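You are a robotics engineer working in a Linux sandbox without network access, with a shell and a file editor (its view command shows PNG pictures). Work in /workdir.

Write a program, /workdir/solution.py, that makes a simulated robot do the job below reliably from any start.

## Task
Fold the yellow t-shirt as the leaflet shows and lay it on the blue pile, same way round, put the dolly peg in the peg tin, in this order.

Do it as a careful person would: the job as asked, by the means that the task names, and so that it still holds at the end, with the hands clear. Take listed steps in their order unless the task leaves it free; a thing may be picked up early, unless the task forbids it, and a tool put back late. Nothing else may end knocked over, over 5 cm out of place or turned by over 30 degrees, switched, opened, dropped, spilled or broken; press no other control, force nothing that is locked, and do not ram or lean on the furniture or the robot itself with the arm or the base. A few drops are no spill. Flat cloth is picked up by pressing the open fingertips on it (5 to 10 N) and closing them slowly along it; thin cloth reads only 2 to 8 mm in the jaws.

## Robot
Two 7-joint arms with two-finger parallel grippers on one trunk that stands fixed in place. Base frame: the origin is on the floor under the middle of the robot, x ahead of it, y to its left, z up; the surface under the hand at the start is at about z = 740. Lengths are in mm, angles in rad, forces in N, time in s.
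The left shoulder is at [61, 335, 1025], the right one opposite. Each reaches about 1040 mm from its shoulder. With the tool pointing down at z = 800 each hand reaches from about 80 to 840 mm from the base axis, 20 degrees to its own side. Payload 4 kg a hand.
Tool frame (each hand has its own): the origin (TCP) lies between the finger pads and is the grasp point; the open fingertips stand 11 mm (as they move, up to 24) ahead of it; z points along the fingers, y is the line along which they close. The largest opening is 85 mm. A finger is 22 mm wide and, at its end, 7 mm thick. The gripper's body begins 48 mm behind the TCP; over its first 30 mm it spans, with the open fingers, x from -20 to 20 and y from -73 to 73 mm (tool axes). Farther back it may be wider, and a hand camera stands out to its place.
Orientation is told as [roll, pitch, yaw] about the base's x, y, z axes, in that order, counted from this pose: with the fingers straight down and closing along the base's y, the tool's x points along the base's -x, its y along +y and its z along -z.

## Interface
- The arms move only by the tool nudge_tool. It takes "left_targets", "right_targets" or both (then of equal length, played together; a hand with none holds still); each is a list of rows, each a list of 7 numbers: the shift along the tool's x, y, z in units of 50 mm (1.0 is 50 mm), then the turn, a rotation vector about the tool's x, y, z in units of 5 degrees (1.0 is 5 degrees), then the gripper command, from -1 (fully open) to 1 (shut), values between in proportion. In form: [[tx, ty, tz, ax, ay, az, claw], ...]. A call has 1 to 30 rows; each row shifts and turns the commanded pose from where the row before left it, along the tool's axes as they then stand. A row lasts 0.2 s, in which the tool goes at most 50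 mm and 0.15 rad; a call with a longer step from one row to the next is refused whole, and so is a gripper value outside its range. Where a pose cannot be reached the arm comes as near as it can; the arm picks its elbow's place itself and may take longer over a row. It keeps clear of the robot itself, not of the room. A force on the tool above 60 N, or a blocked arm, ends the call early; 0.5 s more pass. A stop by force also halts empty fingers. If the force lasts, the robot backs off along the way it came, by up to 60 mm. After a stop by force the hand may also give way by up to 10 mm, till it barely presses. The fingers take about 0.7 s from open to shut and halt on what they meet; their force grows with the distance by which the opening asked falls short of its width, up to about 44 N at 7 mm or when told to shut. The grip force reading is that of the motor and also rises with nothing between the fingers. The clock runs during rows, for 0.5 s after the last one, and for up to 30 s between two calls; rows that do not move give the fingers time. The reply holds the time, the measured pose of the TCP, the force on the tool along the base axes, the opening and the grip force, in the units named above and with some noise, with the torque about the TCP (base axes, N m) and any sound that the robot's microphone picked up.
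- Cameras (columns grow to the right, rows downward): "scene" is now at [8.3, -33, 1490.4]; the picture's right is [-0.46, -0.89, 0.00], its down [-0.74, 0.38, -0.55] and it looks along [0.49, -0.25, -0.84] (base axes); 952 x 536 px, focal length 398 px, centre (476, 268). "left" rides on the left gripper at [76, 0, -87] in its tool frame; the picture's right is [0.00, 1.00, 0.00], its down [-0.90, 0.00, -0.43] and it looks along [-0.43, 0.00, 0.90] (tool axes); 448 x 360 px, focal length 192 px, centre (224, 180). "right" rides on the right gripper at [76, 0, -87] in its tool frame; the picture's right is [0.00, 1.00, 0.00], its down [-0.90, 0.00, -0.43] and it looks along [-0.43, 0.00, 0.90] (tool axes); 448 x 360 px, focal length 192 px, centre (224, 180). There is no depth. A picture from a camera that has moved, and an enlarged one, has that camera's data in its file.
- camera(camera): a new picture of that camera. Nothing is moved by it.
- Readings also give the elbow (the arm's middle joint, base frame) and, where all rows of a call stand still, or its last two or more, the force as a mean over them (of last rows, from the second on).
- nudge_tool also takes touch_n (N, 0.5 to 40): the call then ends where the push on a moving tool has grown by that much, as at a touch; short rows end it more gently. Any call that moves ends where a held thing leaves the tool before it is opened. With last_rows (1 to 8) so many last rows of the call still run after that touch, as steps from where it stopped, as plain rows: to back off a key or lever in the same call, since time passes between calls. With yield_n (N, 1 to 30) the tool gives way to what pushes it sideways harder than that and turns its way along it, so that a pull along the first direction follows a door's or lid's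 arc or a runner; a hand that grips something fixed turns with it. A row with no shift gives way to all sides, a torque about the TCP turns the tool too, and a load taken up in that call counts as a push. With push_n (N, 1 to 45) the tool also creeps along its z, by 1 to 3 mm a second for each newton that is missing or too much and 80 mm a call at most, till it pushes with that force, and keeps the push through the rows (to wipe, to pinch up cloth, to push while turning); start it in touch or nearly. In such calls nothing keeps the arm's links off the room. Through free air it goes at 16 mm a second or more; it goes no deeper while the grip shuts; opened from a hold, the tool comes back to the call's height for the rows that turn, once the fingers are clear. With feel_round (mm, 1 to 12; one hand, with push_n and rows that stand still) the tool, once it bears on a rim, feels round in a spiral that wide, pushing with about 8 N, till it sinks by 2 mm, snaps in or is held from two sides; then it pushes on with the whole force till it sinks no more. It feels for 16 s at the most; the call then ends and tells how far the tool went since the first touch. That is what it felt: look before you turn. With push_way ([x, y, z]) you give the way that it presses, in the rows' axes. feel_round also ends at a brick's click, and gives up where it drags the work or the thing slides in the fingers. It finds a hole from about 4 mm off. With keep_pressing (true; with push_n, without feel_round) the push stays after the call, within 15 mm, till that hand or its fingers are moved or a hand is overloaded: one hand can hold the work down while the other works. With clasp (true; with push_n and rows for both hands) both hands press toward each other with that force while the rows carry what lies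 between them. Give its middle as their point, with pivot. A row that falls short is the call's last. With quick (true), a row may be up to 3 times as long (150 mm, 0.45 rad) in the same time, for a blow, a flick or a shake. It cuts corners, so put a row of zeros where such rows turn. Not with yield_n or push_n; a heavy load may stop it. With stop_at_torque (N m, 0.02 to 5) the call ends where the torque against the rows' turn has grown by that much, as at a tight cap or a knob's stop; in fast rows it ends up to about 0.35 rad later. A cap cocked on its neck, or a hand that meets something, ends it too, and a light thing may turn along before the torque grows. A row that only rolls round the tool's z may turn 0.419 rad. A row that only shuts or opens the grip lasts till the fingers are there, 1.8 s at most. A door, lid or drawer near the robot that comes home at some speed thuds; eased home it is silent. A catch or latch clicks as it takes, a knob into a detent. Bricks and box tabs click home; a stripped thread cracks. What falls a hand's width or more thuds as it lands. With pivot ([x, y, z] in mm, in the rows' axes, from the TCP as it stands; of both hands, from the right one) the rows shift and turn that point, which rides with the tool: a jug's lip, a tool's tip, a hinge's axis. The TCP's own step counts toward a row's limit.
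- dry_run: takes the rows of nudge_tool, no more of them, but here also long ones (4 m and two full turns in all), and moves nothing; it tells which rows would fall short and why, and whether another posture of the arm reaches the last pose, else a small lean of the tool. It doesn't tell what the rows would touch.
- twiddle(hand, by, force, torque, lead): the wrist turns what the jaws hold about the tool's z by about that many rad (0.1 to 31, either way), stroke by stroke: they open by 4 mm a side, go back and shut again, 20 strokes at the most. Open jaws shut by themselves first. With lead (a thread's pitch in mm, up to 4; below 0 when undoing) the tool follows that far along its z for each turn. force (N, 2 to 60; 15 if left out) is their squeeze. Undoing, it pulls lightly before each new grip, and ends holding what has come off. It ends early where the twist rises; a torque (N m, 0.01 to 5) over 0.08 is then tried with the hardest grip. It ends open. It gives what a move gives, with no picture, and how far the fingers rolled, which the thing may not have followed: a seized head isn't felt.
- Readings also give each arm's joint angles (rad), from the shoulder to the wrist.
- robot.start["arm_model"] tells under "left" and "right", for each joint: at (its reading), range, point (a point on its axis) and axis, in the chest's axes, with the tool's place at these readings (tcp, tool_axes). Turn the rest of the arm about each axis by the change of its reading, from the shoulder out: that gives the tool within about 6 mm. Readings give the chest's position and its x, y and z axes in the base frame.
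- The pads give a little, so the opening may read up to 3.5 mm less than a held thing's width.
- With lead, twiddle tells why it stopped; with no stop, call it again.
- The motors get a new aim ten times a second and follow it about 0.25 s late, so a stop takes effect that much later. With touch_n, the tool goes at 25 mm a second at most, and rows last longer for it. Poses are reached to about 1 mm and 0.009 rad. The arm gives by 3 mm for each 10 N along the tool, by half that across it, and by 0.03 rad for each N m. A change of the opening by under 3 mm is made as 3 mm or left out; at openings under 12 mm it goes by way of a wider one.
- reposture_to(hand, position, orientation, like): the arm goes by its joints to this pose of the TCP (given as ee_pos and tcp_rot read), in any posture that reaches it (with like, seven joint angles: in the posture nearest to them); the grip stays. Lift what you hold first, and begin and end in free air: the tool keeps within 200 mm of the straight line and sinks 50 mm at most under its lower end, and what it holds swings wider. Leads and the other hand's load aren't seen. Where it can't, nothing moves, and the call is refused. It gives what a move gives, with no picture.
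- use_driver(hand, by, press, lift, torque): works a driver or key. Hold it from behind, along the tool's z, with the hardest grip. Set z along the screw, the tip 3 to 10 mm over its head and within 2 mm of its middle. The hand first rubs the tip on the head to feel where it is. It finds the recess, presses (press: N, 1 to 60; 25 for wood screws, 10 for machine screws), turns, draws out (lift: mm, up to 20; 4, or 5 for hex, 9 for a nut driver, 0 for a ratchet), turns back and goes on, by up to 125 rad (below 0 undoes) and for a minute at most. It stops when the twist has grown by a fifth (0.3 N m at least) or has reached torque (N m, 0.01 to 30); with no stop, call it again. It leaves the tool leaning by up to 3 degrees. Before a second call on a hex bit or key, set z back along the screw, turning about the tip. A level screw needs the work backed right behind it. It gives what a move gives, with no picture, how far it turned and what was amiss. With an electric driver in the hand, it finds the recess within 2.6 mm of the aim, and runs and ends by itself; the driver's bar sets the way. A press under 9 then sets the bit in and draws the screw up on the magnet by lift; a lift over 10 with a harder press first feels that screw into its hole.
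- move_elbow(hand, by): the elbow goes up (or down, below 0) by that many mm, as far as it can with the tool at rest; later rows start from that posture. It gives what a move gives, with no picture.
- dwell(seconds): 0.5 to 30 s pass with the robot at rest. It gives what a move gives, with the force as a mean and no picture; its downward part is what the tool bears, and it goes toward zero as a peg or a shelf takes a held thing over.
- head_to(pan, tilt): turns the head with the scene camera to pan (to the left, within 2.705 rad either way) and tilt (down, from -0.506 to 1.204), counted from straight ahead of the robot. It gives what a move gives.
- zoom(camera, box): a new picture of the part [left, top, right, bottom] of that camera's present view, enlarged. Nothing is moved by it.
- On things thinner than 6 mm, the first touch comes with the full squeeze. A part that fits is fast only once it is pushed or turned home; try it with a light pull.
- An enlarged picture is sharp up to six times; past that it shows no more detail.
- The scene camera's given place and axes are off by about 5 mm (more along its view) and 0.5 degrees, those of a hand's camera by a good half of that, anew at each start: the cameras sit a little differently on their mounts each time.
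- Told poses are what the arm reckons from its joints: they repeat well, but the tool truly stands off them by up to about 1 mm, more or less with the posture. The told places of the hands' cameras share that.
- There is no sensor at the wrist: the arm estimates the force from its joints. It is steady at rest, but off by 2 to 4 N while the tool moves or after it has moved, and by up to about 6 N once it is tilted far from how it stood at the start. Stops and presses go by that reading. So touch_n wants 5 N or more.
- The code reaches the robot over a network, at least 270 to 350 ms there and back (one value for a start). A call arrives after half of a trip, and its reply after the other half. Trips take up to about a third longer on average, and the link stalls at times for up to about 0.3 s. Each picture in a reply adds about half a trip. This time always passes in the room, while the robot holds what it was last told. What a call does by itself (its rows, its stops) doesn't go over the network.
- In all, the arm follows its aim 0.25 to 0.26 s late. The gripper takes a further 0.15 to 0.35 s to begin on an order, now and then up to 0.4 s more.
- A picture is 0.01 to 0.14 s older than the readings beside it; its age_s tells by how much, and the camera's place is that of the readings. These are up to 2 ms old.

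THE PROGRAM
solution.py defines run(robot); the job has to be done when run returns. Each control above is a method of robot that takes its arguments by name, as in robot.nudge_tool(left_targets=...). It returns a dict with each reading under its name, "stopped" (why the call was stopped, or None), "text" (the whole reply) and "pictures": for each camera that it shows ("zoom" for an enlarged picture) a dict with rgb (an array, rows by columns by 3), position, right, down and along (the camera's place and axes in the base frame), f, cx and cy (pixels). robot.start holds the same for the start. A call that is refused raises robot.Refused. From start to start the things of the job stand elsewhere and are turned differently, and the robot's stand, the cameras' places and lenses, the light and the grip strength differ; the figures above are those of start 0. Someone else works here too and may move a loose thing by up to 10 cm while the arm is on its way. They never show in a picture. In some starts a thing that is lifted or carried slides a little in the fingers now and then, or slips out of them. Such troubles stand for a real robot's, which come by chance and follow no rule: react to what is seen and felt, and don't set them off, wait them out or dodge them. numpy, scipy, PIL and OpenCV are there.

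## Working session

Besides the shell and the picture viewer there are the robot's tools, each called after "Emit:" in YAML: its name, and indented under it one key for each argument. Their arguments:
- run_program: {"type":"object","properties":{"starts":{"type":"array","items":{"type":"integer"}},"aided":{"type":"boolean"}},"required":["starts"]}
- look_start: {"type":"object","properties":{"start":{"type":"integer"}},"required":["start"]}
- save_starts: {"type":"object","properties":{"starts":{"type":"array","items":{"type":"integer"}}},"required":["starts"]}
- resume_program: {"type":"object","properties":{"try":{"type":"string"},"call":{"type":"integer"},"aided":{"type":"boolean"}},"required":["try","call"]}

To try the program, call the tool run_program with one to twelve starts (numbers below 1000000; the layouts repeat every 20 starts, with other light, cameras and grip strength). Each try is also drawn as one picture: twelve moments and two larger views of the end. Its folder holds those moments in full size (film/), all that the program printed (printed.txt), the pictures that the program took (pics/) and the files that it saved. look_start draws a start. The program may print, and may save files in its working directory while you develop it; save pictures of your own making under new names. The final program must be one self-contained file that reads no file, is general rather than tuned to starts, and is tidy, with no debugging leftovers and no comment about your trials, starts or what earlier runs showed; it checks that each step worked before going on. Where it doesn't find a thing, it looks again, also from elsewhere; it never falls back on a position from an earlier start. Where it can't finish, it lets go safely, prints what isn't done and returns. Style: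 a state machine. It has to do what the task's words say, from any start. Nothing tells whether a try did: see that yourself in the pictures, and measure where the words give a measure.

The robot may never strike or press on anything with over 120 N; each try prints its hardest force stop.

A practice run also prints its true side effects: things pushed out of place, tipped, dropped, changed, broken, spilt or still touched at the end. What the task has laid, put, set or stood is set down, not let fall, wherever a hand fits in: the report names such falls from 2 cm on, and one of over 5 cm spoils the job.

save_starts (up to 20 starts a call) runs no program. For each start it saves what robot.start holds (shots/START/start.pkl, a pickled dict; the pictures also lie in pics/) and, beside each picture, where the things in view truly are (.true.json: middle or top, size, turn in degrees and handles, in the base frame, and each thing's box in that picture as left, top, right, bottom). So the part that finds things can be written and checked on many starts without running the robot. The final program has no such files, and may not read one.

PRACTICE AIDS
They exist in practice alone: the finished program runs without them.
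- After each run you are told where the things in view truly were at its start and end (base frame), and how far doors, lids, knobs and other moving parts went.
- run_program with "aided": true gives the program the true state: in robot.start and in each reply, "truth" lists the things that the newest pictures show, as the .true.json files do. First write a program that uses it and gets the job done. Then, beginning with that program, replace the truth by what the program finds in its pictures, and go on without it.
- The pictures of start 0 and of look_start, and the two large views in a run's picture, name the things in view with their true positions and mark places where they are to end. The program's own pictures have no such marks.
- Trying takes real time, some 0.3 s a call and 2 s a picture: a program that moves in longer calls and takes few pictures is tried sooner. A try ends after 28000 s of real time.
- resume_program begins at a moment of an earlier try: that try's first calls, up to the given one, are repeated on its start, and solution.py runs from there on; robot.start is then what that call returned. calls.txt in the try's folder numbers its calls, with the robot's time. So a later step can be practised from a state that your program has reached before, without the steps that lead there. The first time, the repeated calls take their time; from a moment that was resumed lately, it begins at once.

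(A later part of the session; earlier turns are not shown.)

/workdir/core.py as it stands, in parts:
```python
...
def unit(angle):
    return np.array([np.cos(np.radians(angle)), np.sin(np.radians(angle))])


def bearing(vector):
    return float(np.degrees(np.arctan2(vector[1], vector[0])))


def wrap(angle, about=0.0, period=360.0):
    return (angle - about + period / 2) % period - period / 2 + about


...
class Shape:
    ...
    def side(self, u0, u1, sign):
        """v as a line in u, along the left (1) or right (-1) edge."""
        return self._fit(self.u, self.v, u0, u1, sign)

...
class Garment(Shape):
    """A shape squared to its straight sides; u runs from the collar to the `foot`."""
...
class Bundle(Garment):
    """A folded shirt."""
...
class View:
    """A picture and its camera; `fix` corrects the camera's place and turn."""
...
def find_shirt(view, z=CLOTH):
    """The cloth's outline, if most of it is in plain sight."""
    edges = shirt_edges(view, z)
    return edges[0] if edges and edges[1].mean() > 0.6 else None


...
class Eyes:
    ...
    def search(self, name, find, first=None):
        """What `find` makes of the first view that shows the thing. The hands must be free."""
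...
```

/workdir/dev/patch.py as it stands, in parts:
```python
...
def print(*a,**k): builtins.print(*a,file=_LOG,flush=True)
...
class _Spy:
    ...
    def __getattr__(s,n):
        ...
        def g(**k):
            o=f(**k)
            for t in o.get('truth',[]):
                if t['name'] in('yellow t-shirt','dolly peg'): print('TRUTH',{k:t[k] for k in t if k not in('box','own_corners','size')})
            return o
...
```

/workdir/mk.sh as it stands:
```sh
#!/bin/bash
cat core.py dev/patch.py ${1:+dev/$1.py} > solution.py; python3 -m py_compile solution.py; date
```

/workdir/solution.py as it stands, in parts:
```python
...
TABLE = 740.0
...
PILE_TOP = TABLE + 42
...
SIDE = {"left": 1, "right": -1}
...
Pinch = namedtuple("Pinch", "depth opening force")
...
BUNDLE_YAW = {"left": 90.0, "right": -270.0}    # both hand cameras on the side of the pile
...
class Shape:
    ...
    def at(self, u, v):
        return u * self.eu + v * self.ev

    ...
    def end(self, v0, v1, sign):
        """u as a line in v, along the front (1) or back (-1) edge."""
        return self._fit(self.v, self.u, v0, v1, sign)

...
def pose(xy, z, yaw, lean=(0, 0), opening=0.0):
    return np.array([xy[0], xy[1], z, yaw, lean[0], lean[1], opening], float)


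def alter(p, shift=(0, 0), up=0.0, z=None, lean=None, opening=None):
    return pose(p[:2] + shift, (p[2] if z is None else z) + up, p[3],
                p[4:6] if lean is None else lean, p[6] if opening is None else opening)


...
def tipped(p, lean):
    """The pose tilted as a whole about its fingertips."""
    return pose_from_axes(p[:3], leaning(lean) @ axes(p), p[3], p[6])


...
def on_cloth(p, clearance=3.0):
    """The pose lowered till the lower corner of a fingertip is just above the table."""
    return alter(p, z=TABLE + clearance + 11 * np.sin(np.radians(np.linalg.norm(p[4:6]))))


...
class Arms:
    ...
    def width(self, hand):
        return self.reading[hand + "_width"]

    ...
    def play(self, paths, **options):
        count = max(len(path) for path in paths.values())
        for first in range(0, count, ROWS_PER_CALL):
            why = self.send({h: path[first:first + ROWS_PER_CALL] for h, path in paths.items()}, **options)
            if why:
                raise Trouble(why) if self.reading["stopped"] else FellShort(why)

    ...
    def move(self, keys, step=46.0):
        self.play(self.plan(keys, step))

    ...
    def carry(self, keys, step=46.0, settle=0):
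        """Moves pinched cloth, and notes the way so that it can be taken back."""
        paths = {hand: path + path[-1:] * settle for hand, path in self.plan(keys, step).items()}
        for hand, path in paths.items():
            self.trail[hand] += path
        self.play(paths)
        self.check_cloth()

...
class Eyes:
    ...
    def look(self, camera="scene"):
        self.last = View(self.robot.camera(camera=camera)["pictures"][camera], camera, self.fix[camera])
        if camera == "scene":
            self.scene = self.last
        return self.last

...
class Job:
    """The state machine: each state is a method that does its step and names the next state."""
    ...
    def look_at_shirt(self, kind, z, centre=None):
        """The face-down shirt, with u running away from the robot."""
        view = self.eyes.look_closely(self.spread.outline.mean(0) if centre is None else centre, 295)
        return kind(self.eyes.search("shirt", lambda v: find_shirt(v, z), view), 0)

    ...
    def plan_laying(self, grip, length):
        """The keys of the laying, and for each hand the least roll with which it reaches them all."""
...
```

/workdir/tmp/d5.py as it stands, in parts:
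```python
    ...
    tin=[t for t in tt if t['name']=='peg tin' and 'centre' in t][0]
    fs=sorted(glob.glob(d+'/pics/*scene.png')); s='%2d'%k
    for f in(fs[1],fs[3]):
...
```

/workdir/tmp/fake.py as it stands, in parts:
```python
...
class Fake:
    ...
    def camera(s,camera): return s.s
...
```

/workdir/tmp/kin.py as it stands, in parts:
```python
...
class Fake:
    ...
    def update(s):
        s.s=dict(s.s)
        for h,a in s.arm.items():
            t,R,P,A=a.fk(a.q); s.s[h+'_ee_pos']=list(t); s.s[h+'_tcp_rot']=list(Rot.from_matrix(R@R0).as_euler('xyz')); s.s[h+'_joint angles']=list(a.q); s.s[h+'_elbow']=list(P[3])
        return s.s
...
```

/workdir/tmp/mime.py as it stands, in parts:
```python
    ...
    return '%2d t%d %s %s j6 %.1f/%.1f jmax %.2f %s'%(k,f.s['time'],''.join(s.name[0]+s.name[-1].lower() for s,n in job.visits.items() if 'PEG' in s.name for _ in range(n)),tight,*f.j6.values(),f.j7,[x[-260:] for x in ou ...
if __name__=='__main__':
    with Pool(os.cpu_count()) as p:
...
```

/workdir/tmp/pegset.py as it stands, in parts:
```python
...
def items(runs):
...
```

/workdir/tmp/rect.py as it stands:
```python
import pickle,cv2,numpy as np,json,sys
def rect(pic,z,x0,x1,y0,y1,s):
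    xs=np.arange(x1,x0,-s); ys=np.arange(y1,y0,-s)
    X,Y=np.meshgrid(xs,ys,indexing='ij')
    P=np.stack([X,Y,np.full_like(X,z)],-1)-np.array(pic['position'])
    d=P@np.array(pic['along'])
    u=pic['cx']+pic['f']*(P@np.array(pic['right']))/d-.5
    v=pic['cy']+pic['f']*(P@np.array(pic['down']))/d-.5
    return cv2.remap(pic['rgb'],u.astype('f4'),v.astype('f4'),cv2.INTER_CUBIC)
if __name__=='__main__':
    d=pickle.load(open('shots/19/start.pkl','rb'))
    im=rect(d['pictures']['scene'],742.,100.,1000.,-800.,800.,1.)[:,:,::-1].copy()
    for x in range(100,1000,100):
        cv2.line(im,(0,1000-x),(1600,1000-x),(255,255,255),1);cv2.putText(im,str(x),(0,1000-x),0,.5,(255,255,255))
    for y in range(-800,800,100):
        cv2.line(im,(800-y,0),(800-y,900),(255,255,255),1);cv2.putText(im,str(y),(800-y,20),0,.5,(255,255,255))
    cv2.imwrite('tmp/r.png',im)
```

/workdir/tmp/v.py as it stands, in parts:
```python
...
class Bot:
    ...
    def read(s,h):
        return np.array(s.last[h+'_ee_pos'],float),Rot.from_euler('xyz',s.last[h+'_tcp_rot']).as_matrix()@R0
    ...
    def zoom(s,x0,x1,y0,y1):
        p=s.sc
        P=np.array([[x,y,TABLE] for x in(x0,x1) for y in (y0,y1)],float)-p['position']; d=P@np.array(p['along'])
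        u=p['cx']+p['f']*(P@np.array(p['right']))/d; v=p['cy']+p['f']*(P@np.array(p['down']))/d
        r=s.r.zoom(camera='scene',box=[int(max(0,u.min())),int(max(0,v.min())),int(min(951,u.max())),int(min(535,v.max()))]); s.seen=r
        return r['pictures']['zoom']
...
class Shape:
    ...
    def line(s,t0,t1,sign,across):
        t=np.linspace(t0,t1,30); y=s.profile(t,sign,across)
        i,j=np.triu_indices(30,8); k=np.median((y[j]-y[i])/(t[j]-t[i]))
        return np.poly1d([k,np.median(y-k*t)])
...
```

View /workdir/tmp/a.png

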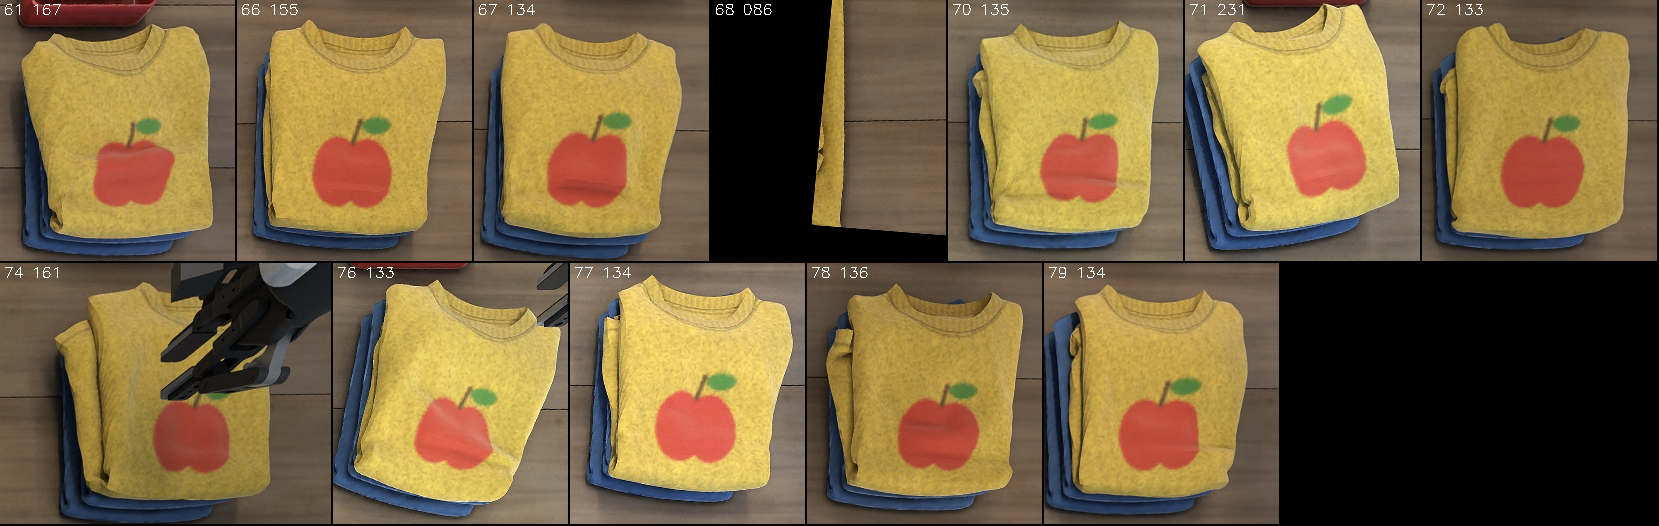

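```bash
cd /workdir && grep -E "^(SHAPE|STATE|Could)" runs/015_start68/log.txt | head -14; for s in 61 71 74; do echo $s $(grep -E "^(STATE|SEARCH)" runs/015_start$s/log.txt | sed 's/STATE //;s/SEARCH //;s/ t=.*//' | tr '\n' ' '); done; python3 tmp/top.py 015 1900 0.62 i=1,3,5 68 79 66 71 61 74
```

```text
STATE SURVEY t=0
STATE TURN_FACE_DOWN t=8
SHAPE a 0.1 mid 4 w 327 len 440 area 152 | L 216 162 R 226 163
STATE FOLD_RIGHT t=48
SHAPE a 0.0 mid 5 w 327 len 440 area 153 | L 216 162 R 225 163
SHAPE a -3.6 mid 66 w 244 len 444 area 111 | L 218 164 R 86 82
STATE FOLD_LEFT t=81
SHAPE a -3.5 mid 65 w 244 len 444 area 111 | L 218 164 R 86 82
SHAPE a 8.4 mid -76 w 152 len 435 area 65 | L 128 80 R 42 82
Could not fold its left side in: that side still sticks out
STATE FOLD_LEFT t=121
SHAPE a 8.3 mid -75 w 152 len 435 area 65 | L 128 80 R 42 82
SHAPE a 8.3 mid -75 w 152 len 435 area 65 | L 128 80 R 42 82
Could not fold its left side in: that side still sticks out
61 SURVEY TURN_FACE_DOWN FOLD_RIGHT FOLD_LEFT FOLD_HEM LAY_ON_PILE CHECK_PILE LOOK_FOR_PEG with_hands_raised with_head_turned PASS_PEG LOOK_FOR_PEG with_hands_raised with_head_turned PEG_TO_TIN with_hands_raised with_head_turned LOOK_FOR_PEG with_hands_raised with_head_turned
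71 SURVEY CLEAR_PEG SURVEY TURN_FACE_DOWN FOLD_RIGHT FOLD_LEFT FOLD_HEM LAY_ON_PILE CHECK_PILE LOOK_FOR_PEG with_hands_raised with_head_turned with_hand_cameras PASS_PEG LOOK_FOR_PEG with_hands_raised with_head_turned with_hand_cameras PEG_TO_TIN with_hands_raised with_head_turned with_hand_cameras LOOK_FOR_PEG with_hands_raised with_head_turned with_hand_cameras
74 SURVEY CLEAR_PEG SURVEY TURN_FACE_DOWN FOLD_RIGHT FOLD_LEFT FOLD_HEM LAY_ON_PILE with_hands_raised CHECK_PILE with_hands_raised LOOK_FOR_PEG PASS_PEG LOOK_FOR_PEG PEG_TO_TIN LOOK_FOR_PEG
```

View /workdir/tmp/a.png

```text
read_image /workdir/tmp/a.png failed: ret.returncode=1, ret.stderr=b'convert: the picture is 1488x7281 pixels; each side may be at most 4096\n'
```

```bash
cd /workdir && python3 tmp/top.py 015 1900 1.5 i=2,4,6 68 79 66 71 61 74
```

```text
(no output)
```

View /workdir/tmp/a.png

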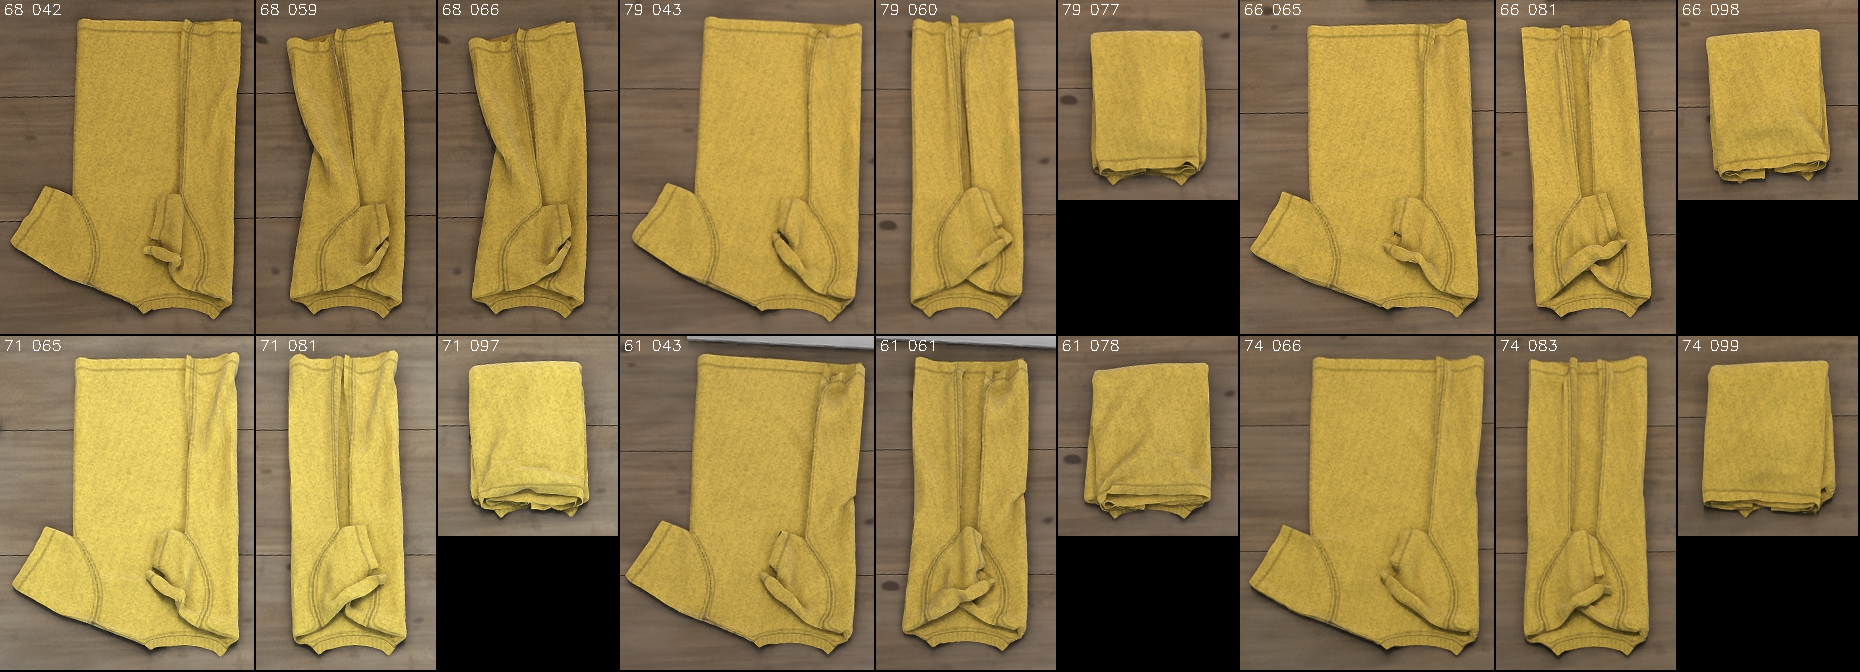

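```bash
cd /workdir && cat > tmp/skew.py <<'E'
import sys,glob,re,json,pickle,runpy,numpy as np,cv2,os
G=runpy.run_path('/workdir/core.py'); globals().update({k:v for k,v in G.items() if k[0]!='_'})
def load(f):
    p=json.load(open(f[:-4]+'.json')); p['rgb']=cv2.imread(f)[:,:,::-1].copy(); return p
rows=[]
for run in sys.argv[1:]:
  for d in sorted(glob.glob(f'/workdir/runs/{run}_start*')):
    k=int(d.split('start')[1]); t=open(d+'/log.txt').read()
    if 'Could not fold' in t or 'Could not turn' in t or not os.path.exists(d+'/fix.pkl'): continue
    fix=pickle.load(open(d+'/fix.pkl','rb'))['scene']; Z=sorted(glob.glob(d+'/pics/*zoom.png'))
    pl=max([x for x in json.load(open(f'shots/{k%20}/pics/000_scene.true.json'))['things'] if x['name']=='folded blue t-shirt'],key=lambda x:x['centre'][2])
    T=[eval(x) for x in re.findall(r"TRUTH (\{'name': 'yellow.*)",t)]
    s=Garment(find_shirt(View(load(Z[5]),'scene',fix),746),0); b=Bundle(find_shirt(View(load(Z[7]),'scene',fix),754),0)
    mid=lambda g,u0,u1:np.mean([g.side(u0,u1,q)((u0+u1)/2) for q in(1,-1)])
    col=mid(s,s.collar+45,s.collar+105)-s.middle; hem=mid(s,s.collar+s.length-60,s.collar+s.length-10)-s.middle; wa=mid(s,s.collar+190,s.collar+240)-s.middle
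    Tb=[x for x in T if x['top_z']<800 and x['centre'][2]>748 and abs(np.array(x['centre'][:2])-b.centre).max()<30][-1]
    nb=np.array(Tb['neck'][:2])@b.ev-b.middle
    a=pl['yaw']+90; n=(np.array(T[-1]['neck'][:2])-pl['centre'][:2])@unit(a+90)
    L=t.split('\n'); i=[i for i,l in enumerate(L) if l.startswith('pinch<lay')][0]; P=[np.array(re.findall(r'\[([^\]]*)\]',L[i+j])[0].split(),float) for j in(1,2)]
    j=[i for i,l in enumerate(L) if l.startswith('carry<lay')][-1]; W=[float(re.search(r' w(\S+)',L[j+q]).group(1)) for q in(1,2)]
    grip=wrap(bearing(P[0][:2]-P[1][:2])-90-b.angle)
    pred=nb+205*np.tan(np.radians(grip))
    print('%3d strip col%+4.0f wa%+3.0f hem%+3.0f foot%+5.1f | bundle a%+5.1f neck%+4.0f gripline%+5.1f pred%+4.0f | roll %2.0f/%2.0f w %4.1f/%4.1f | final%+4.0f'%(k,col,wa,hem,-np.degrees(s.foot[1]),b.angle-s.angle,nb,grip,pred,np.linalg.norm(P[0][4:6]),np.linalg.norm(P[1][4:6]),*W,n))
    rows.append([col,nb,grip,pred,np.linalg.norm(P[0][4:6])-np.linalg.norm(P[1][4:6]),n])
R=np.array(rows); print(np.round(np.corrcoef(R.T)[-1],2),'mean %.1f sd %.1f'%(R[:,-1].mean(),R[:,-1].std()))
A=np.c_[R[:,[1,2,4]],np.ones(len(R))]; c=np.linalg.lstsq(A,R[:,-1],rcond=None)[0]; print(c,(A@c-R[:,-1]).std())
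E
python3 tmp/skew.py 013 015; grep -A2 -E "^(pinch|carry|move_roughly<release<slip_off)<?.*fold_(right|side)" runs/015_start61/log.txt | grep -E "^    r" | head -4 | cut -c1-180
```

```text
 40 strip col  -7 wa -2 hem -0 foot +2.3 | bundle a +1.5 neck  -6 gripline +2.8 pred  +4 | roll 40/15 w  4.8/ 8.0 | final -29
 42 strip col  +3 wa +0 hem +0 foot +1.2 | bundle a -1.2 neck  -6 gripline +0.3 pred  -5 | roll 30/25 w  7.2/ 7.2 | final  -6
 43 strip col  -7 wa -3 hem -1 foot +2.0 | bundle a +2.1 neck  +2 gripline -0.9 pred  -2 | roll 40/15 w  8.0/ 7.2 | final  -5
 44 strip col  +6 wa +0 hem +1 foot +3.1 | bundle a -1.6 neck  -5 gripline +0.2 pred  -4 | roll 40/30 w  7.6/ 7.6 | final  -7
 45 strip col  +9 wa +1 hem +1 foot -4.9 | bundle a -3.5 neck  +4 gripline +0.6 pred  +6 | roll 35/15 w  7.2/ 7.5 | final -11
 49 strip col  -2 wa +0 hem -0 foot -1.3 | bundle a +0.5 neck  -5 gripline -1.8 pred -12 | roll 30/20 w  7.7/ 7.7 | final -10
 51 strip col  -3 wa -1 hem +1 foot +0.4 | bundle a +1.0 neck  -4 gripline +0.6 pred  -1 | roll 35/15 w  7.2/ 7.6 | final  -1
 52 strip col  +2 wa +1 hem +1 foot +1.4 | bundle a -0.3 neck  -1 gripline +0.1 pred  -0 | roll 20/30 w  6.8/ 7.1 | final  -6
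 53 strip col  +3 wa -0 hem +1 foot +3.2 | bundle a -0.8 neck  -1 gripline +2.6 pred  +8 | roll 20/20 w  6.8/ 6.0 | final  +2
 55 strip col +19 wa +4 hem +0 foot -1.7 | bundle a -1.7 neck  +7 gripline +1.2 pred +11 | roll 20/15 w  6.8/ 6.8 | final  -1
 61 strip col  +6 wa +2 hem +0 foot -0.1 | bundle a -1.7 neck  -3 gripline +5.8 pred +18 | roll 35/15 w  7.0/ 6.7 | final +18
 66 strip col  +3 wa +1 hem +0 foot -2.0 | bundle a +0.0 neck  -1 gripline -0.1 pred  -1 | roll 20/30 w  4.4/ 6.9 | final  -6
 67 strip col  +2 wa -0 hem -1 foot -3.3 | bundle a -1.4 neck  +3 gripline +0.4 pred  +5 | roll 25/30 w  7.3/ 5.7 | final  -2
 70 strip col  +2 wa -0 hem +1 foot +1.2 | bundle a +3.2 neck  -5 gripline +1.2 pred  -0 | roll 30/15 w  7.9/ 7.7 | final  -9
 71 strip col  -1 wa -1 hem -1 foot +0.2 | bundle a +0.8 neck  -7 gripline +0.1 pred  -6 | roll 35/15 w  7.2/ 7.2 | final -11
 72 strip col  -9 wa -3 hem -0 foot +0.8 | bundle a +2.1 neck  -1 gripline -0.4 pred  -2 | roll 20/30 w  7.5/ 6.8 | final -11
 74 strip col  -9 wa -3 hem +1 foot +3.9 | bundle a +2.2 neck -15 gripline +2.5 pred  -6 | roll 50/15 w  2.9/ 6.4 | final -33
 76 strip col  -1 wa -2 hem -2 foot +1.3 | bundle a +1.6 neck -10 gripline +1.3 pred  -6 | roll 40/15 w  6.7/ 5.6 | final -19
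 77 strip col  +3 wa +1 hem +0 foot -3.6 | bundle a -0.4 neck  +6 gripline -1.2 pred  +2 | roll 30/25 w  8.4/ 8.0 | final  -2
 78 strip col  +5 wa +0 hem +1 foot +3.1 | bundle a +0.4 neck  -5 gripline +1.2 pred  -1 | roll 25/25 w  6.4/ 7.6 | final -20
 79 strip col  +4 wa +0 hem +0 foot -2.5 | bundle a +0.0 neck  +5 gripline -1.7 pred  -2 | roll 35/15 w  6.8/ 7.2 | final -15
[ 0.46  0.49  0.16  0.55 -0.34  1.  ] mean -8.7 sd 10.6
[ 1.05885713  2.5432306  -0.18855864 -6.10446934] 8.12157049016024
    r [ 664.2 -138.7  744.5   -0.2   -8.     0.     0. ] tip[ 665.7 -138.3  743.8] F[-0.8, -0.6, 6.7] w2.2 g36.1 j[0.12, 1.0, -0.42, 1.27, 0.54, 0.84, 2.46]
    r [ 664.2 -138.7  753.5   -0.2   -8.     0.     0. ] tip[ 663.  -138.9  749.3] F[-1.4, -2.2, 2.6] w2.2 g35.3 j[0.12, 1.0, -0.42, 1.27, 0.53, 0.86, 2.46]
    r [664.4 -66.1 754.   -0.2 -12.1  36.4   0. ] tip[664.3 -65.7 754.6] F[2.3, 0.4, 4.7] w2.2 g35.8 j[0.68, 1.36, -0.12, 0.54, 0.73, 1.57, 2.3]
    r [ 354.1  222.8  747.6 -121.5  -13.   -21.3    0. ] tip[357.2 226.2 746.4] F[0.0, -2.3, 8.2] w3.0 g35.5 j[1.19, 0.84, 0.15, 1.72, -0.4, 0.16, 0.3]
```

```bash
cd /workdir && cat > tmp/hang2.py <<'E'
import sys,glob,re,json,pickle,runpy,numpy as np,cv2,os
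G=runpy.run_path('/workdir/core.py'); globals().update({k:v for k,v in G.items() if k[0]!='_'})
def load(f):
    p=json.load(open(f[:-4]+'.json')); p['rgb']=cv2.imread(f)[:,:,::-1].copy(); return p
def get(d):
    t=open(d+'/log.txt').read(); fix=pickle.load(open(d+'/fix.pkl','rb'))['scene']; Z=sorted(glob.glob(d+'/pics/*zoom.png'))
    S=[f for f in sorted(glob.glob(d+'/pics/*scene.png')) if f>Z[7]]
    L=t.split('\n'); i=[i for i,l in enumerate(L) if l.startswith('carry<lay')][0]; P=[np.array(re.findall(r'\[([^\]]*)\]',L[i+j])[1].split(),float) for j in(1,2)]
    k=int(d.split('start')[1]); pl=max([x for x in json.load(open(f'shots/{k%20}/pics/000_scene.true.json'))['things'] if x['name']=='folded blue t-shirt'],key=lambda x:x['centre'][2])
    T=[eval(x) for x in re.findall(r"TRUTH (\{'name': 'yellow.*)",t)]; n=(np.array(T[-1]['neck'][:2])-pl['centre'][:2])@unit(pl['yaw']+180)
    H=[x for x in T if x['top_z']>950][-1:] 
    return View(load(S[1]),'scene',fix),P,n,[x for x in T if x['top_z']>950 and x['centre'][2]<960]
if __name__=='__main__':
    ims=[]
    for d in sys.argv[1:]:
        v,P,n,H=get('runs/'+d); c=(P[0]+P[1])/2; e=np.r_[unit(bearing(P[0]-P[1])),0]
        a,b=np.meshgrid(np.arange(150,-150,-1.),np.arange(40,-280,-1.)); X=c+a[...,None]*e+b[...,None]*[0,0,1]
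        q=(X-v.place)@v.axes; uv=(v.centre+v.picture['f']*q[...,:2]/q[...,2:]).astype('f4')
        im=cv2.remap(v.picture['rgb'],uv[...,0],uv[...,1],1)[:,:,::-1].copy(); cv2.line(im,(150,0),(150,320),(255,255,255),1); cv2.putText(im,'%s %+d'%(d[-2:],n),(3,14),0,.5,(255,255,255),1); ims.append(im)
        print(d,c,[(np.array(h['neck'])-c).round() for h in H[-1:]])
    cv2.imwrite('tmp/a.png',np.vstack([np.hstack(ims[i:i+6]) for i in range(0,len(ims),6)]))
E
python3 tmp/hang2.py 013_start{40,45,53,55} 015_start{61,74,76,78,79,67,72,77}
```

```text
013_start40 [ 478.7    -3.1  1028.65] [array([  18.,  -23., -208.])]
013_start45 [ 468.85    6.6  1030.6 ] [array([  11.,  -12., -205.])]
013_start53 [ 394.95   77.55 1031.9 ] [array([   4.,    6., -200.])]
013_start55 [ 407.     54.55 1030.  ] [array([   5.,    6., -200.])]
015_start61 [ 427.95   11.4  1036.35] [array([  11.,   11., -206.])]
015_start74 [ 483.7     5.55 1035.95] [array([  14.,  -28., -206.])]
015_start76 [ 415.85   15.6  1036.5 ] [array([   5.,  -21., -206.])]
015_start78 [ 444.4    2.5 1036.3] [array([   8.,  -16., -204.])]
015_start79 [ 441.2    7.8 1033.8] [array([   9.,  -19., -206.])]
015_start67 [ 474.7    41.1  1039.15] [array([  11.,    5., -205.])]
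015_start72 [ 395.65   22.9  1028.95] [array([  12.,  -11., -201.])]
015_start77 [ 380.25    5.5  1033.05] [array([   5.,    0., -201.])]
```

View /workdir/tmp/a.png

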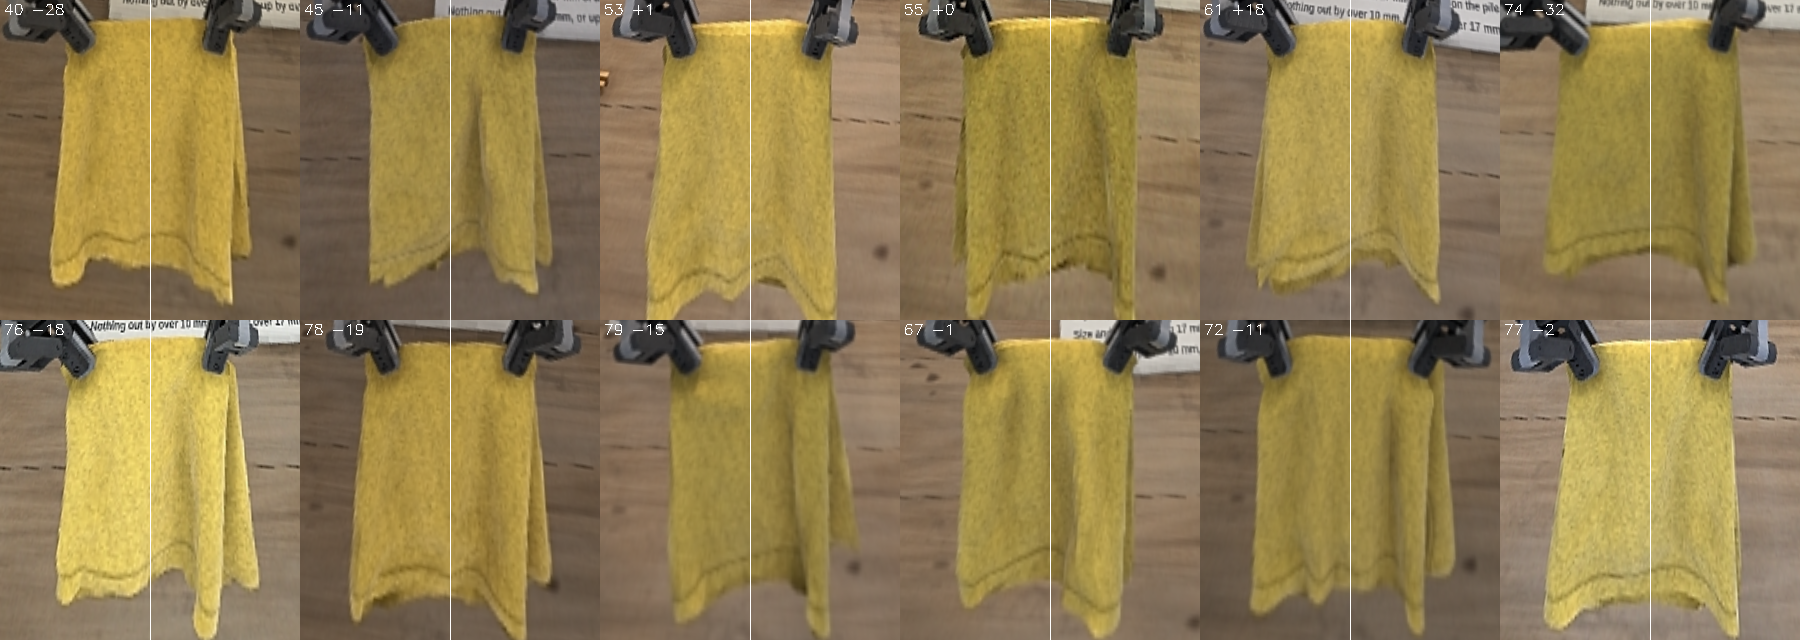

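```bash
cd /workdir && ls old old/dev1; for r in 008 009 011; do echo == $r; grep -n -i -E "VAR|depth|roll" runs/${r}_start19/solution.py | tail -14 | cut -c1-260; done
```

```text
old:
dev1

old/dev1:
e1.py
e2.py
e3.py
e4.py
e5.py
e6.py
e7.py
find.py
lib.py
m1.py
p1.py
stages.py
vision.py
which.py
== 008
156:    t=np.roll(pts,-5,0)-np.roll(pts,5,0); t/=np.maximum(np.linalg.norm(t,axis=1,keepdims=True),1e-6)
254:    roll=V.get('roll',5)
256:    k=K([(x0+300,(yc+o[1])/2,1040,20,roll),(x0+350,yc,1175,45,roll),(x0+490,yc,1175,60,roll)])
259:    b.go('lay',K([(x0+445,yc,1125,55,roll),(x0+250,yc,935,35,roll),(x0+85,yc,775,20,roll/2),(x0+55,yc,750,20,0)]),step=30)
324:       8:dict(C,inner=16,sweep=1,zend=9),12:dict(inner=16,sweep=1,zend=9,gv=165),1:dict(C,along=50,endlean=45,roll=12),9:dict(C,inner=14,endlean=35,roll=0),16:dict(inner=14,endlean=35,gv=180),17:dict(C,along=50,inner=16,endlean=55,spread=10)}[k]
== 009
157:    t=np.roll(pts,-5,0)-np.roll(pts,5,0); t/=np.maximum(np.linalg.norm(t,axis=1,keepdims=True),1e-6)
255:    roll=V.get('roll',5)
257:    k=K([(x0+300,(yc+o[1])/2,1040,20,roll),(x0+350,yc,1175,45,roll),(x0+490,yc,1175,60,roll)])
260:    b.go('lay',K([(x0+445,yc,1125,55,roll),(x0+250,yc,935,35,roll),(x0+85,yc,775,20,roll/2),(x0+55,yc,750,20,0)]),step=30)
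325:       8:dict(C,inner=18,sweep=1,zend=9),12:dict(inner=18,sweep=1,zend=9,gv=165),1:dict(C,along=50,endlean=45,roll=12),9:dict(C,inner=18,endlean=35,roll=0),16:dict(inner=18,endlean=35,gv=180),17:dict(C,along=50,inner=18,endlean=55,spread=10)}[k]
== 011
170:    t=np.roll(pts,-5,0)-np.roll(pts,5,0); t/=np.maximum(np.linalg.norm(t,axis=1,keepdims=True),1e-6)
270:    roll=V.get('roll',5)
272:    k=K([(x0+300,(yc+o[1])/2,1040,20,roll),(x0+350,yc,1175,45,roll),(x0+490,yc,1175,60,roll)])
275:    b.go('lay',K([(x0+445,yc,1125,55,roll),(x0+250,yc,935,35,roll),(x0+85,yc,775,20,roll/2),(x0+55,yc,750,20,0)]),step=30)
354:    def K(h,u,z,pitch,w=0): return tipped(pose(c+pu*u+pv*offs[h],z,SIDE[h]*90+pa,pv*roll[h],w),pu*pitch)
356:    roll={}
359:        for roll[h] in cand:
361:    print('roll',roll)
364:        v=sh.mid+offs[h]; P[h]=pose(sh.at(sh.far(v)-inner+w/2,v),TABLE+8+11*np.sin(np.radians(abs(roll[h]))),SIDE[h]*90+sh.angle,sh.ev*roll[h],w)
393:       1:dict(i0=(34,36),roll=10,gv=160,i1=(32,34),back=45,i3=(40,50),short=12),
```

```bash
cd /workdir && sed -n '346,405p' runs/011_start19/solution.py | cut -c1-240
```

```text
def pile_truth(b):
    p=max(truth(b.first,'folded blue t-shirt'),key=lambda t:t['centre'][2]); return np.array(p['centre'][:2]),p['yaw']+90
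def turn_over(b,V):
    sh=box_frame(look(b,TABLE+14),0); L=sh.far(sh.mid)-sh.near(sh.mid); print('pack',sh.angle,sh.half*2,L)
    c,pa=pile_truth(b); pu,pv=unit(pa),unit(pa+90); top=TABLE+42
    inner,w=V.get('i3',(40,50))
    offs={'right':0} if V.get('one') else {h:s*(sh.half-V.get('g3',28)) for h,s in SIDE.items()}
    hang=L+V.get('hang',12)
    def K(h,u,z,pitch,w=0): return tipped(pose(c+pu*u+pv*offs[h],z,SIDE[h]*90+pa,pv*roll[h],w),pu*pitch)
    end=-114+V.get('uend',14); land=end+hang+V.get('drag',15)
    roll={}
    for h in offs:
        cand=sorted(range(-55,56,5),key=abs) if V.get('one') else range(SIDE[h]*20,SIDE[h]*61,SIDE[h]*5)
        for roll[h] in cand:
            if stretch(h,K(h,end,top+12,-V.get('pend',10)))>275 and stretch(h,K(h,land,top+hang,-20))<712: break
    print('roll',roll)
    P={}
    for h in offs:
        v=sh.mid+offs[h]; P[h]=pose(sh.at(sh.far(v)-inner+w/2,v),TABLE+8+11*np.sin(np.radians(abs(roll[h]))),SIDE[h]*90+sh.angle,sh.ev*roll[h],w)
    b.go('above',{h:[alter(P[h],z=820,xy=P[h][:2]+SIDE[h]*30*sh.ev*(len(offs)-1)),alter(P[h],z=790),P[h]] for h in offs})
    pinch(b,{h:sh.angle for h in offs},force=V.get('f3',9),still=V.get('still',0))
    up=top+hang+25
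    b.go('lift',{h:[alter(b.p[h],xy=b.p[h][:2]-sh.eu*40,z=850),alter(b.p[h],xy=b.p[h][:2]-sh.eu*40,z=up)] for h in offs},step=35)
    b.pic()
    b.go('carry',{h:[K(h,land+10,up,-10)] for h in offs},step=35,hold=4)
    b.pic()
    ks=[(land,top+hang-10,-20),(end+V.get('drag',15)+35,top+40,-V.get('pend',10)),(end+10,top+16,-V.get('pend',10)),(end,top+12,-V.get('pend',10))]
    b.go('lay',{h:[K(h,*k) for k in ks] for h in offs},step=20)
    b.pic()
    b.go('release',{h:[alter(b.p[h],w=40),alter(b.p[h],w=40,dz=45),alter(b.p[h],w=40,dz=100),pose((420,SIDE[h]*(400 if h=='left' else 20)),900,SIDE[h]*90,w=30)] if h=='left' or len(offs)==1 else [alter(b.p[h],w=40),alter(b.p[h],w=40,dz=45),
    b.go('away',{'right':[pose((480,-720),900,-90,(0,-10),w=30)]})
    b.last=b.r.head_to(pan=-.6,tilt=1.0); b.pic()
    b.zoom(c[0]-160,c[0]+160,c[1]-150,c[1]+150); tr(b.seen); print('PILE',c,pa)
def which(robot):
    key=tuple(robot.start['left_ee_pos'][:2])
    L={0:(531.1,113.4),1:(486.5,242.2),2:(514.7,173.2),3:(433.0,153.6),4:(451.7,83.8),5:(457.5,45.8),6:(554.2,293.8),7:(492.3,230.4),8:(465.8,280.9),9:(509.9,187.6),10:(523.5,346.0),11:(509.1,188.6),12:(491.5,233.4),13:(470.1,272.6),14:(375
    return min(L,key=lambda k:np.hypot(L[k][0]-key[0],L[k][1]-key[1]))
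def run(robot):
    b=Bot(robot); k=which(robot)
    V={19:dict(one=1),
       18:dict(i0=(30,30),i1=(30,30),i3=(40,50)),
       15:dict(i0=(38,40),i1=(24,30),sweep=1,zend=9,i3=(50,60)),
       3:dict(i0=(38,30),i1=(36,28),one=1,i3=(55,65),i2=(36,30)),
       7:dict(i0=(34,36),i1=(32,36),force=10,i3=(32,42)),
       10:dict(i0=(32,34),still=.05,i1=(28,32),i3=(40,50)),
       8:dict(i0=(36,26),i1=(32,24),i2=(32,24),i3=(48,40)),
       12:dict(i0=(30,40),i1=(30,40),sweep=1,zend=9,one=1,i3=(48,40)),
       1:dict(i0=(34,36),roll=10,gv=160,i1=(32,34),back=45,i3=(40,50),short=12),
       9:dict(i0=(34,36),gv=130,i1=(32,34),force=5,one=1,i3=(70,80),short=12),
       16:dict(i0=(34,36),spread=12,i1=(32,34),endlean=25,i3=(40,50),hang=25),
       17:dict(i0=(34,36),spread=0,i1=(32,34),arc=.6,i3=(40,50),hang=25,drag=30)}[k]
    print(k,V)
    try:
        flip(b,V)
        sh=body_frame(look(b),0); print('flat',sh.angle,sh.mid,sh.half*2,sh.hem(sh.mid)-sh.collar)
        side_fold(b,V,-1,sh,sh.mid); half=sh.half
        sh=body_frame(look(b),0); mid=sh.edge[1](sh.u.max()-150)-half; print('half',sh.angle,mid,sh.edge[-1](sh.u.max()-30)-mid,sh.side(sh.collar+50,sh.collar+150,-1)(sh.collar+100)-mid)
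        side_fold(b,V,1,sh,mid)
        hem_fold(b,V)
        turn_over(b,V)
```

```bash
cd /workdir && for r in 015_start74 015_start78 015_start76; do grep -E "^STATE LAY" runs/$r/log.txt; t=$(grep -E "^STATE LAY" runs/$r/log.txt | head -1 | sed 's/.*t=//'); grep -n "" runs/$r/calls.txt | awk -v t=$t '{print}' | grep -E " $((t-1))\.| $t\.| $((t+1))\." | cut -c1-120 | head -6; done; head -3 runs/015_start74/calls.txt | cut -c1-150
```

```text
STATE LAY_ON_PILE t=213
75:75 212.7 s reposture_to
76:76 213.0 s zoom
77:77 213.7 s camera
STATE LAY_ON_PILE t=183
56:56 183.2 s reposture_to
57:57 183.6 s zoom
58:58 184.3 s camera
STATE LAY_ON_PILE t=188
56:56 188.4 s reposture_to
57:57 188.8 s zoom
58:58 189.4 s camera
1 1.3 s head_to
2 5.7 s reposture_to
3 19.9 s reposture_to
```

```bash
cd /workdir && sed -i "s/if k not in('box','own_corners','size')/if k not in('box','size')/" dev/patch.py && cat >> dev/patch.py <<'E'
def resumed(robot,fix):
    robot.start.setdefault('pictures',{})
    for h in SIDE: robot.start['pictures'].setdefault(h,dict(right=[1,0,0],down=[0,1,0],along=[0,0,1],position=[0,0,0],cx=0,cy=0))
    job=Job(_Spy(robot)); job.eyes.fix['scene']=np.array(fix); job.eyes.look(); job.spread=Garment(find_shirt(job.eyes.scene),0); return job
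E
cat > dev/b1.py <<'E'
def state(job,o,ev,tag):
    T=[t for t in job.robot.r.camera(camera='scene')['truth'] if t['name']=='yellow t-shirt'][0]
    n=(np.array(T['neck'][:2])-o)@ev; h=(np.mean(T['own_corners'][:2],0)[:2]-o)@ev
    builtins.print(tag,'neck %+.0f hem %+.0f'%(n,h),'w',job.arms.width('left'),job.arms.width('right'),'z',T['neck'][2],[c[2] for c in T['own_corners'][:2]],'top',T['top_z']); return n,h
def run(robot):
    job=resumed(robot,FIX); arms=job.arms; eyes=job.eyes; V=VAR; builtins.print(V)
    job.pile=eyes.search("pile", find_pile)
    bundle=job.look_at_shirt(Bundle,TABLE+14); grip=bundle.half-V.get('inset',28)
    length = bundle.foot(bundle.middle) - bundle.end(bundle.middle - grip, bundle.middle + grip, -1)(bundle.middle)
    keys,rolls=job.plan_laying(grip,length); P=Pinch(*V.get('P',(40,50,9))); poses={}
    if 'roll' in V: rolls={h:V['roll'] for h in SIDE}
    for hand,side in SIDE.items():
        v=bundle.middle+side*grip; xy=bundle.at(bundle.foot(v)-P.depth+P.opening/2,v)
        p=on_cloth(pose(xy,0,BUNDLE_YAW[hand]+bundle.angle,side*rolls[hand]*bundle.ev,P.opening),8)
        poses[hand]=tipped(p,V.get('pitch',0)*bundle.eu)
    o=(poses['left'][:2]+poses['right'][:2])/2; ev=unit(bearing(poses['left'][:2]-poses['right'][:2])); state(job,o,ev,'table')
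    arms.move({hand:[alter(p,SIDE[hand]*30*bundle.ev,z=TABLE+80),alter(p,z=TABLE+50),p] for hand,p in poses.items()})
    sh=(1,1,.8,.6,.4,.2,0,0)
    arms.play({h:[alter(p,-bundle.eu*V.get('still',0)*(P.opening-8)/2*(1-s),opening=P.opening*s) for s in sh] for h,p in poses.items()},push_n=P.force)
    arms.trail={h:[] for h in SIDE}
    arms.carry({hand:[alter(p,-40*bundle.eu,z=z) for z in(TABLE+110,PILE_TOP+keys[0][1])] for hand,p in arms.now.items()},step=35,settle=3)
    state(job,(arms.now['left'][:2]+arms.now['right'][:2])/2,ev,'hang')
E
cat > var.sh <<'E'
#!/bin/bash
# var.sh exp run_dir "dict(...)"
./mk.sh $1 >/dev/null; python3 -c "import pickle;print('FIX=',pickle.load(open('runs/$2/fix.pkl','rb'))['scene'].tolist())" >> solution.py; echo "VAR=$3" >> solution.py
E
chmod +x var.sh; ./var.sh b1 015_start74 "dict(still=1)"; tail -2 solution.py
```

```text
FIX= [-0.8376398331591123, -0.7630569651268455, 3.4273994736463815, -0.434911871126342, 0.040635627501549004, 0.28741587074810987]
VAR=dict(still=1)
```

Emit:
resume_program:
  try: "015_start74"
  call: 76
  aided: true

```text
start 74: the program ran to its end; ended at 233 s after 11 calls; force stops 0; side effects: picker tee is still touched; picture: runs/016_start74/film.png
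truly, at the start (base frame, mm): yellow t-shirt middle [549.0, -119.0, 742.0], its own corners (two of the hem, then the upper outer ends) [[338.0, 73.0, 742.0], [300.0, -257.0, 742.0], [634.0, -383.0, 743.0], [692.0, 119.0, 743.0]], the middle of its top edge [751.0, -142.0, 742.0], 100% lying open; dolly peg middle [383.0, 164.0, 748.0], turned 134.0 degrees; peg tin top [665.0, -550.0, 744.0], turned -90.0 degrees; folded blue t-shirt middle [439.0, -575.0, 771.0], turned -88.0 degrees; folded blue t-shirt middle [437.0, -571.0, 750.0], turned -91.0 degrees; peg tin middle [665.0, -550.0, 757.0], turned -90.0 degrees
truly, at the end (base frame, mm): yellow t-shirt middle [456.0, 3.0, 943.0], its own corners (two of the hem, then the upper outer ends) [[446.0, 47.0, 847.0], [441.0, -21.0, 847.0], [469.0, 47.0, 915.0], [448.0, -38.0, 910.0]], the middle of its top edge [479.0, -22.0, 827.0], 8% lying open; dolly peg middle [654.0, 311.0, 748.0], turned 90.0 degrees; peg tin top [665.0, -550.0, 744.0], turned -90.0 degrees
{'still': 1}
table neck -6 hem +21 w 30.0 30.8 z 742.0 [746.0, 743.0] top 772.0
hang neck -28 hem +8 w 6.4 6.4 z 826.0 [847.0, 847.0] top 1049.0
```

```bash
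cd /workdir; cat runs/016*/printed.txt; ./var.sh b1 015_start74 "dict(pitch=10)"
```

```text
{'still': 1}
table neck -6 hem +21 w 30.0 30.8 z 742.0 [746.0, 743.0] top 772.0
hang neck -28 hem +8 w 6.4 6.4 z 826.0 [847.0, 847.0] top 1049.0
```

Emit:
resume_program:
  try: "015_start74"
  call: 76
  aided: true

```text
start 74: the program ran to its end; ended at 235 s after 11 calls; force stops 0; side effects: picker tee is still touched; picture: runs/017_start74/film.png
truly, at the start (base frame, mm): yellow t-shirt middle [549.0, -119.0, 742.0], its own corners (two of the hem, then the upper outer ends) [[338.0, 73.0, 742.0], [300.0, -257.0, 742.0], [634.0, -383.0, 743.0], [692.0, 119.0, 743.0]], the middle of its top edge [751.0, -142.0, 742.0], 100% lying open; dolly peg middle [383.0, 164.0, 748.0], turned 134.0 degrees; peg tin top [665.0, -550.0, 744.0], turned -90.0 degrees; folded blue t-shirt middle [439.0, -575.0, 771.0], turned -88.0 degrees; folded blue t-shirt middle [437.0, -571.0, 750.0], turned -91.0 degrees; peg tin middle [665.0, -550.0, 757.0], turned -90.0 degrees
truly, at the end (base frame, mm): yellow t-shirt middle [476.0, 5.0, 945.0], its own corners (two of the hem, then the upper outer ends) [[464.0, 55.0, 850.0], [460.0, -18.0, 848.0], [488.0, 48.0, 911.0], [469.0, -37.0, 915.0]], the middle of its top edge [493.0, -17.0, 829.0], 8% lying open; dolly peg middle [654.0, 311.0, 748.0], turned 90.0 degrees; peg tin top [665.0, -550.0, 744.0], turned -90.0 degrees
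{'pitch': 10}
table neck -6 hem +20 w 30.0 30.8 z 742.0 [746.0, 743.0] top 772.0
hang neck -23 hem +14 w 7.2 7.2 z 829.0 [850.0, 848.0] top 1049.0
```

```bash
cd /workdir && ./var.sh b1 015_start74 "dict(pitch=8,P=(27,40,9),still=.5)"
```

```text
(no output)
```

Emit:
resume_program:
  try: "015_start74"
  call: 76
  aided: true

```text
start 74: the program ran to its end; ended at 233 s after 11 calls; force stops 0; side effects: picker tee is still touched; picture: runs/018_start74/film.png
truly, at the start (base frame, mm): yellow t-shirt middle [549.0, -119.0, 742.0], its own corners (two of the hem, then the upper outer ends) [[338.0, 73.0, 742.0], [300.0, -257.0, 742.0], [634.0, -383.0, 743.0], [692.0, 119.0, 743.0]], the middle of its top edge [751.0, -142.0, 742.0], 100% lying open; dolly peg middle [383.0, 164.0, 748.0], turned 134.0 degrees; peg tin top [665.0, -550.0, 744.0], turned -90.0 degrees; folded blue t-shirt middle [439.0, -575.0, 771.0], turned -88.0 degrees; folded blue t-shirt middle [437.0, -571.0, 750.0], turned -91.0 degrees; peg tin middle [665.0, -550.0, 757.0], turned -90.0 degrees
truly, at the end (base frame, mm): yellow t-shirt middle [475.0, 7.0, 935.0], its own corners (two of the hem, then the upper outer ends) [[461.0, 75.0, 840.0], [463.0, -31.0, 832.0], [490.0, 49.0, 895.0], [468.0, -29.0, 888.0]], the middle of its top edge [493.0, -14.0, 821.0], 9% lying open; dolly peg middle [654.0, 311.0, 748.0], turned 90.0 degrees; peg tin top [665.0, -550.0, 744.0], turned -90.0 degrees
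{'pitch': 8, 'P': (27, 40, 9), 'still': 0.5}
table neck -6 hem +21 w 30.0 30.8 z 742.0 [746.0, 743.0] top 772.0
hang neck -20 hem +17 w 4.8 6.0 z 822.0 [840.0, 831.0] top 1044.0
```

```bash
cd /workdir && ./var.sh b1 015_start74 "dict(roll=15)"
```

```text
(no output)
```

Emit:
resume_program:
  try: "015_start74"
  call: 76
  aided: true

```text
start 74: the program ran to its end; ended at 239 s after 11 calls; force stops 0; side effects: picker tee is still touched; picture: runs/019_start74/film.png
truly, at the start (base frame, mm): yellow t-shirt middle [549.0, -119.0, 742.0], its own corners (two of the hem, then the upper outer ends) [[338.0, 73.0, 742.0], [300.0, -257.0, 742.0], [634.0, -383.0, 743.0], [692.0, 119.0, 743.0]], the middle of its top edge [751.0, -142.0, 742.0], 100% lying open; dolly peg middle [383.0, 164.0, 748.0], turned 134.0 degrees; peg tin top [665.0, -550.0, 744.0], turned -90.0 degrees; folded blue t-shirt middle [439.0, -575.0, 771.0], turned -88.0 degrees; folded blue t-shirt middle [437.0, -571.0, 750.0], turned -91.0 degrees; peg tin middle [665.0, -550.0, 757.0], turned -90.0 degrees
truly, at the end (base frame, mm): yellow t-shirt middle [478.0, 3.0, 942.0], its own corners (two of the hem, then the upper outer ends) [[465.0, 57.0, 849.0], [465.0, -21.0, 844.0], [491.0, 45.0, 907.0], [473.0, -41.0, 913.0]], the middle of its top edge [497.0, -17.0, 825.0], 8% lying open; dolly peg middle [654.0, 311.0, 748.0], turned 90.0 degrees; peg tin top [665.0, -550.0, 744.0], turned -90.0 degrees
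{'roll': 15}
table neck -6 hem +20 w 30.0 30.8 z 742.0 [746.0, 743.0] top 772.0
hang neck -23 hem +13 w 6.0 6.8 z 825.0 [849.0, 844.0] top 1050.0
```

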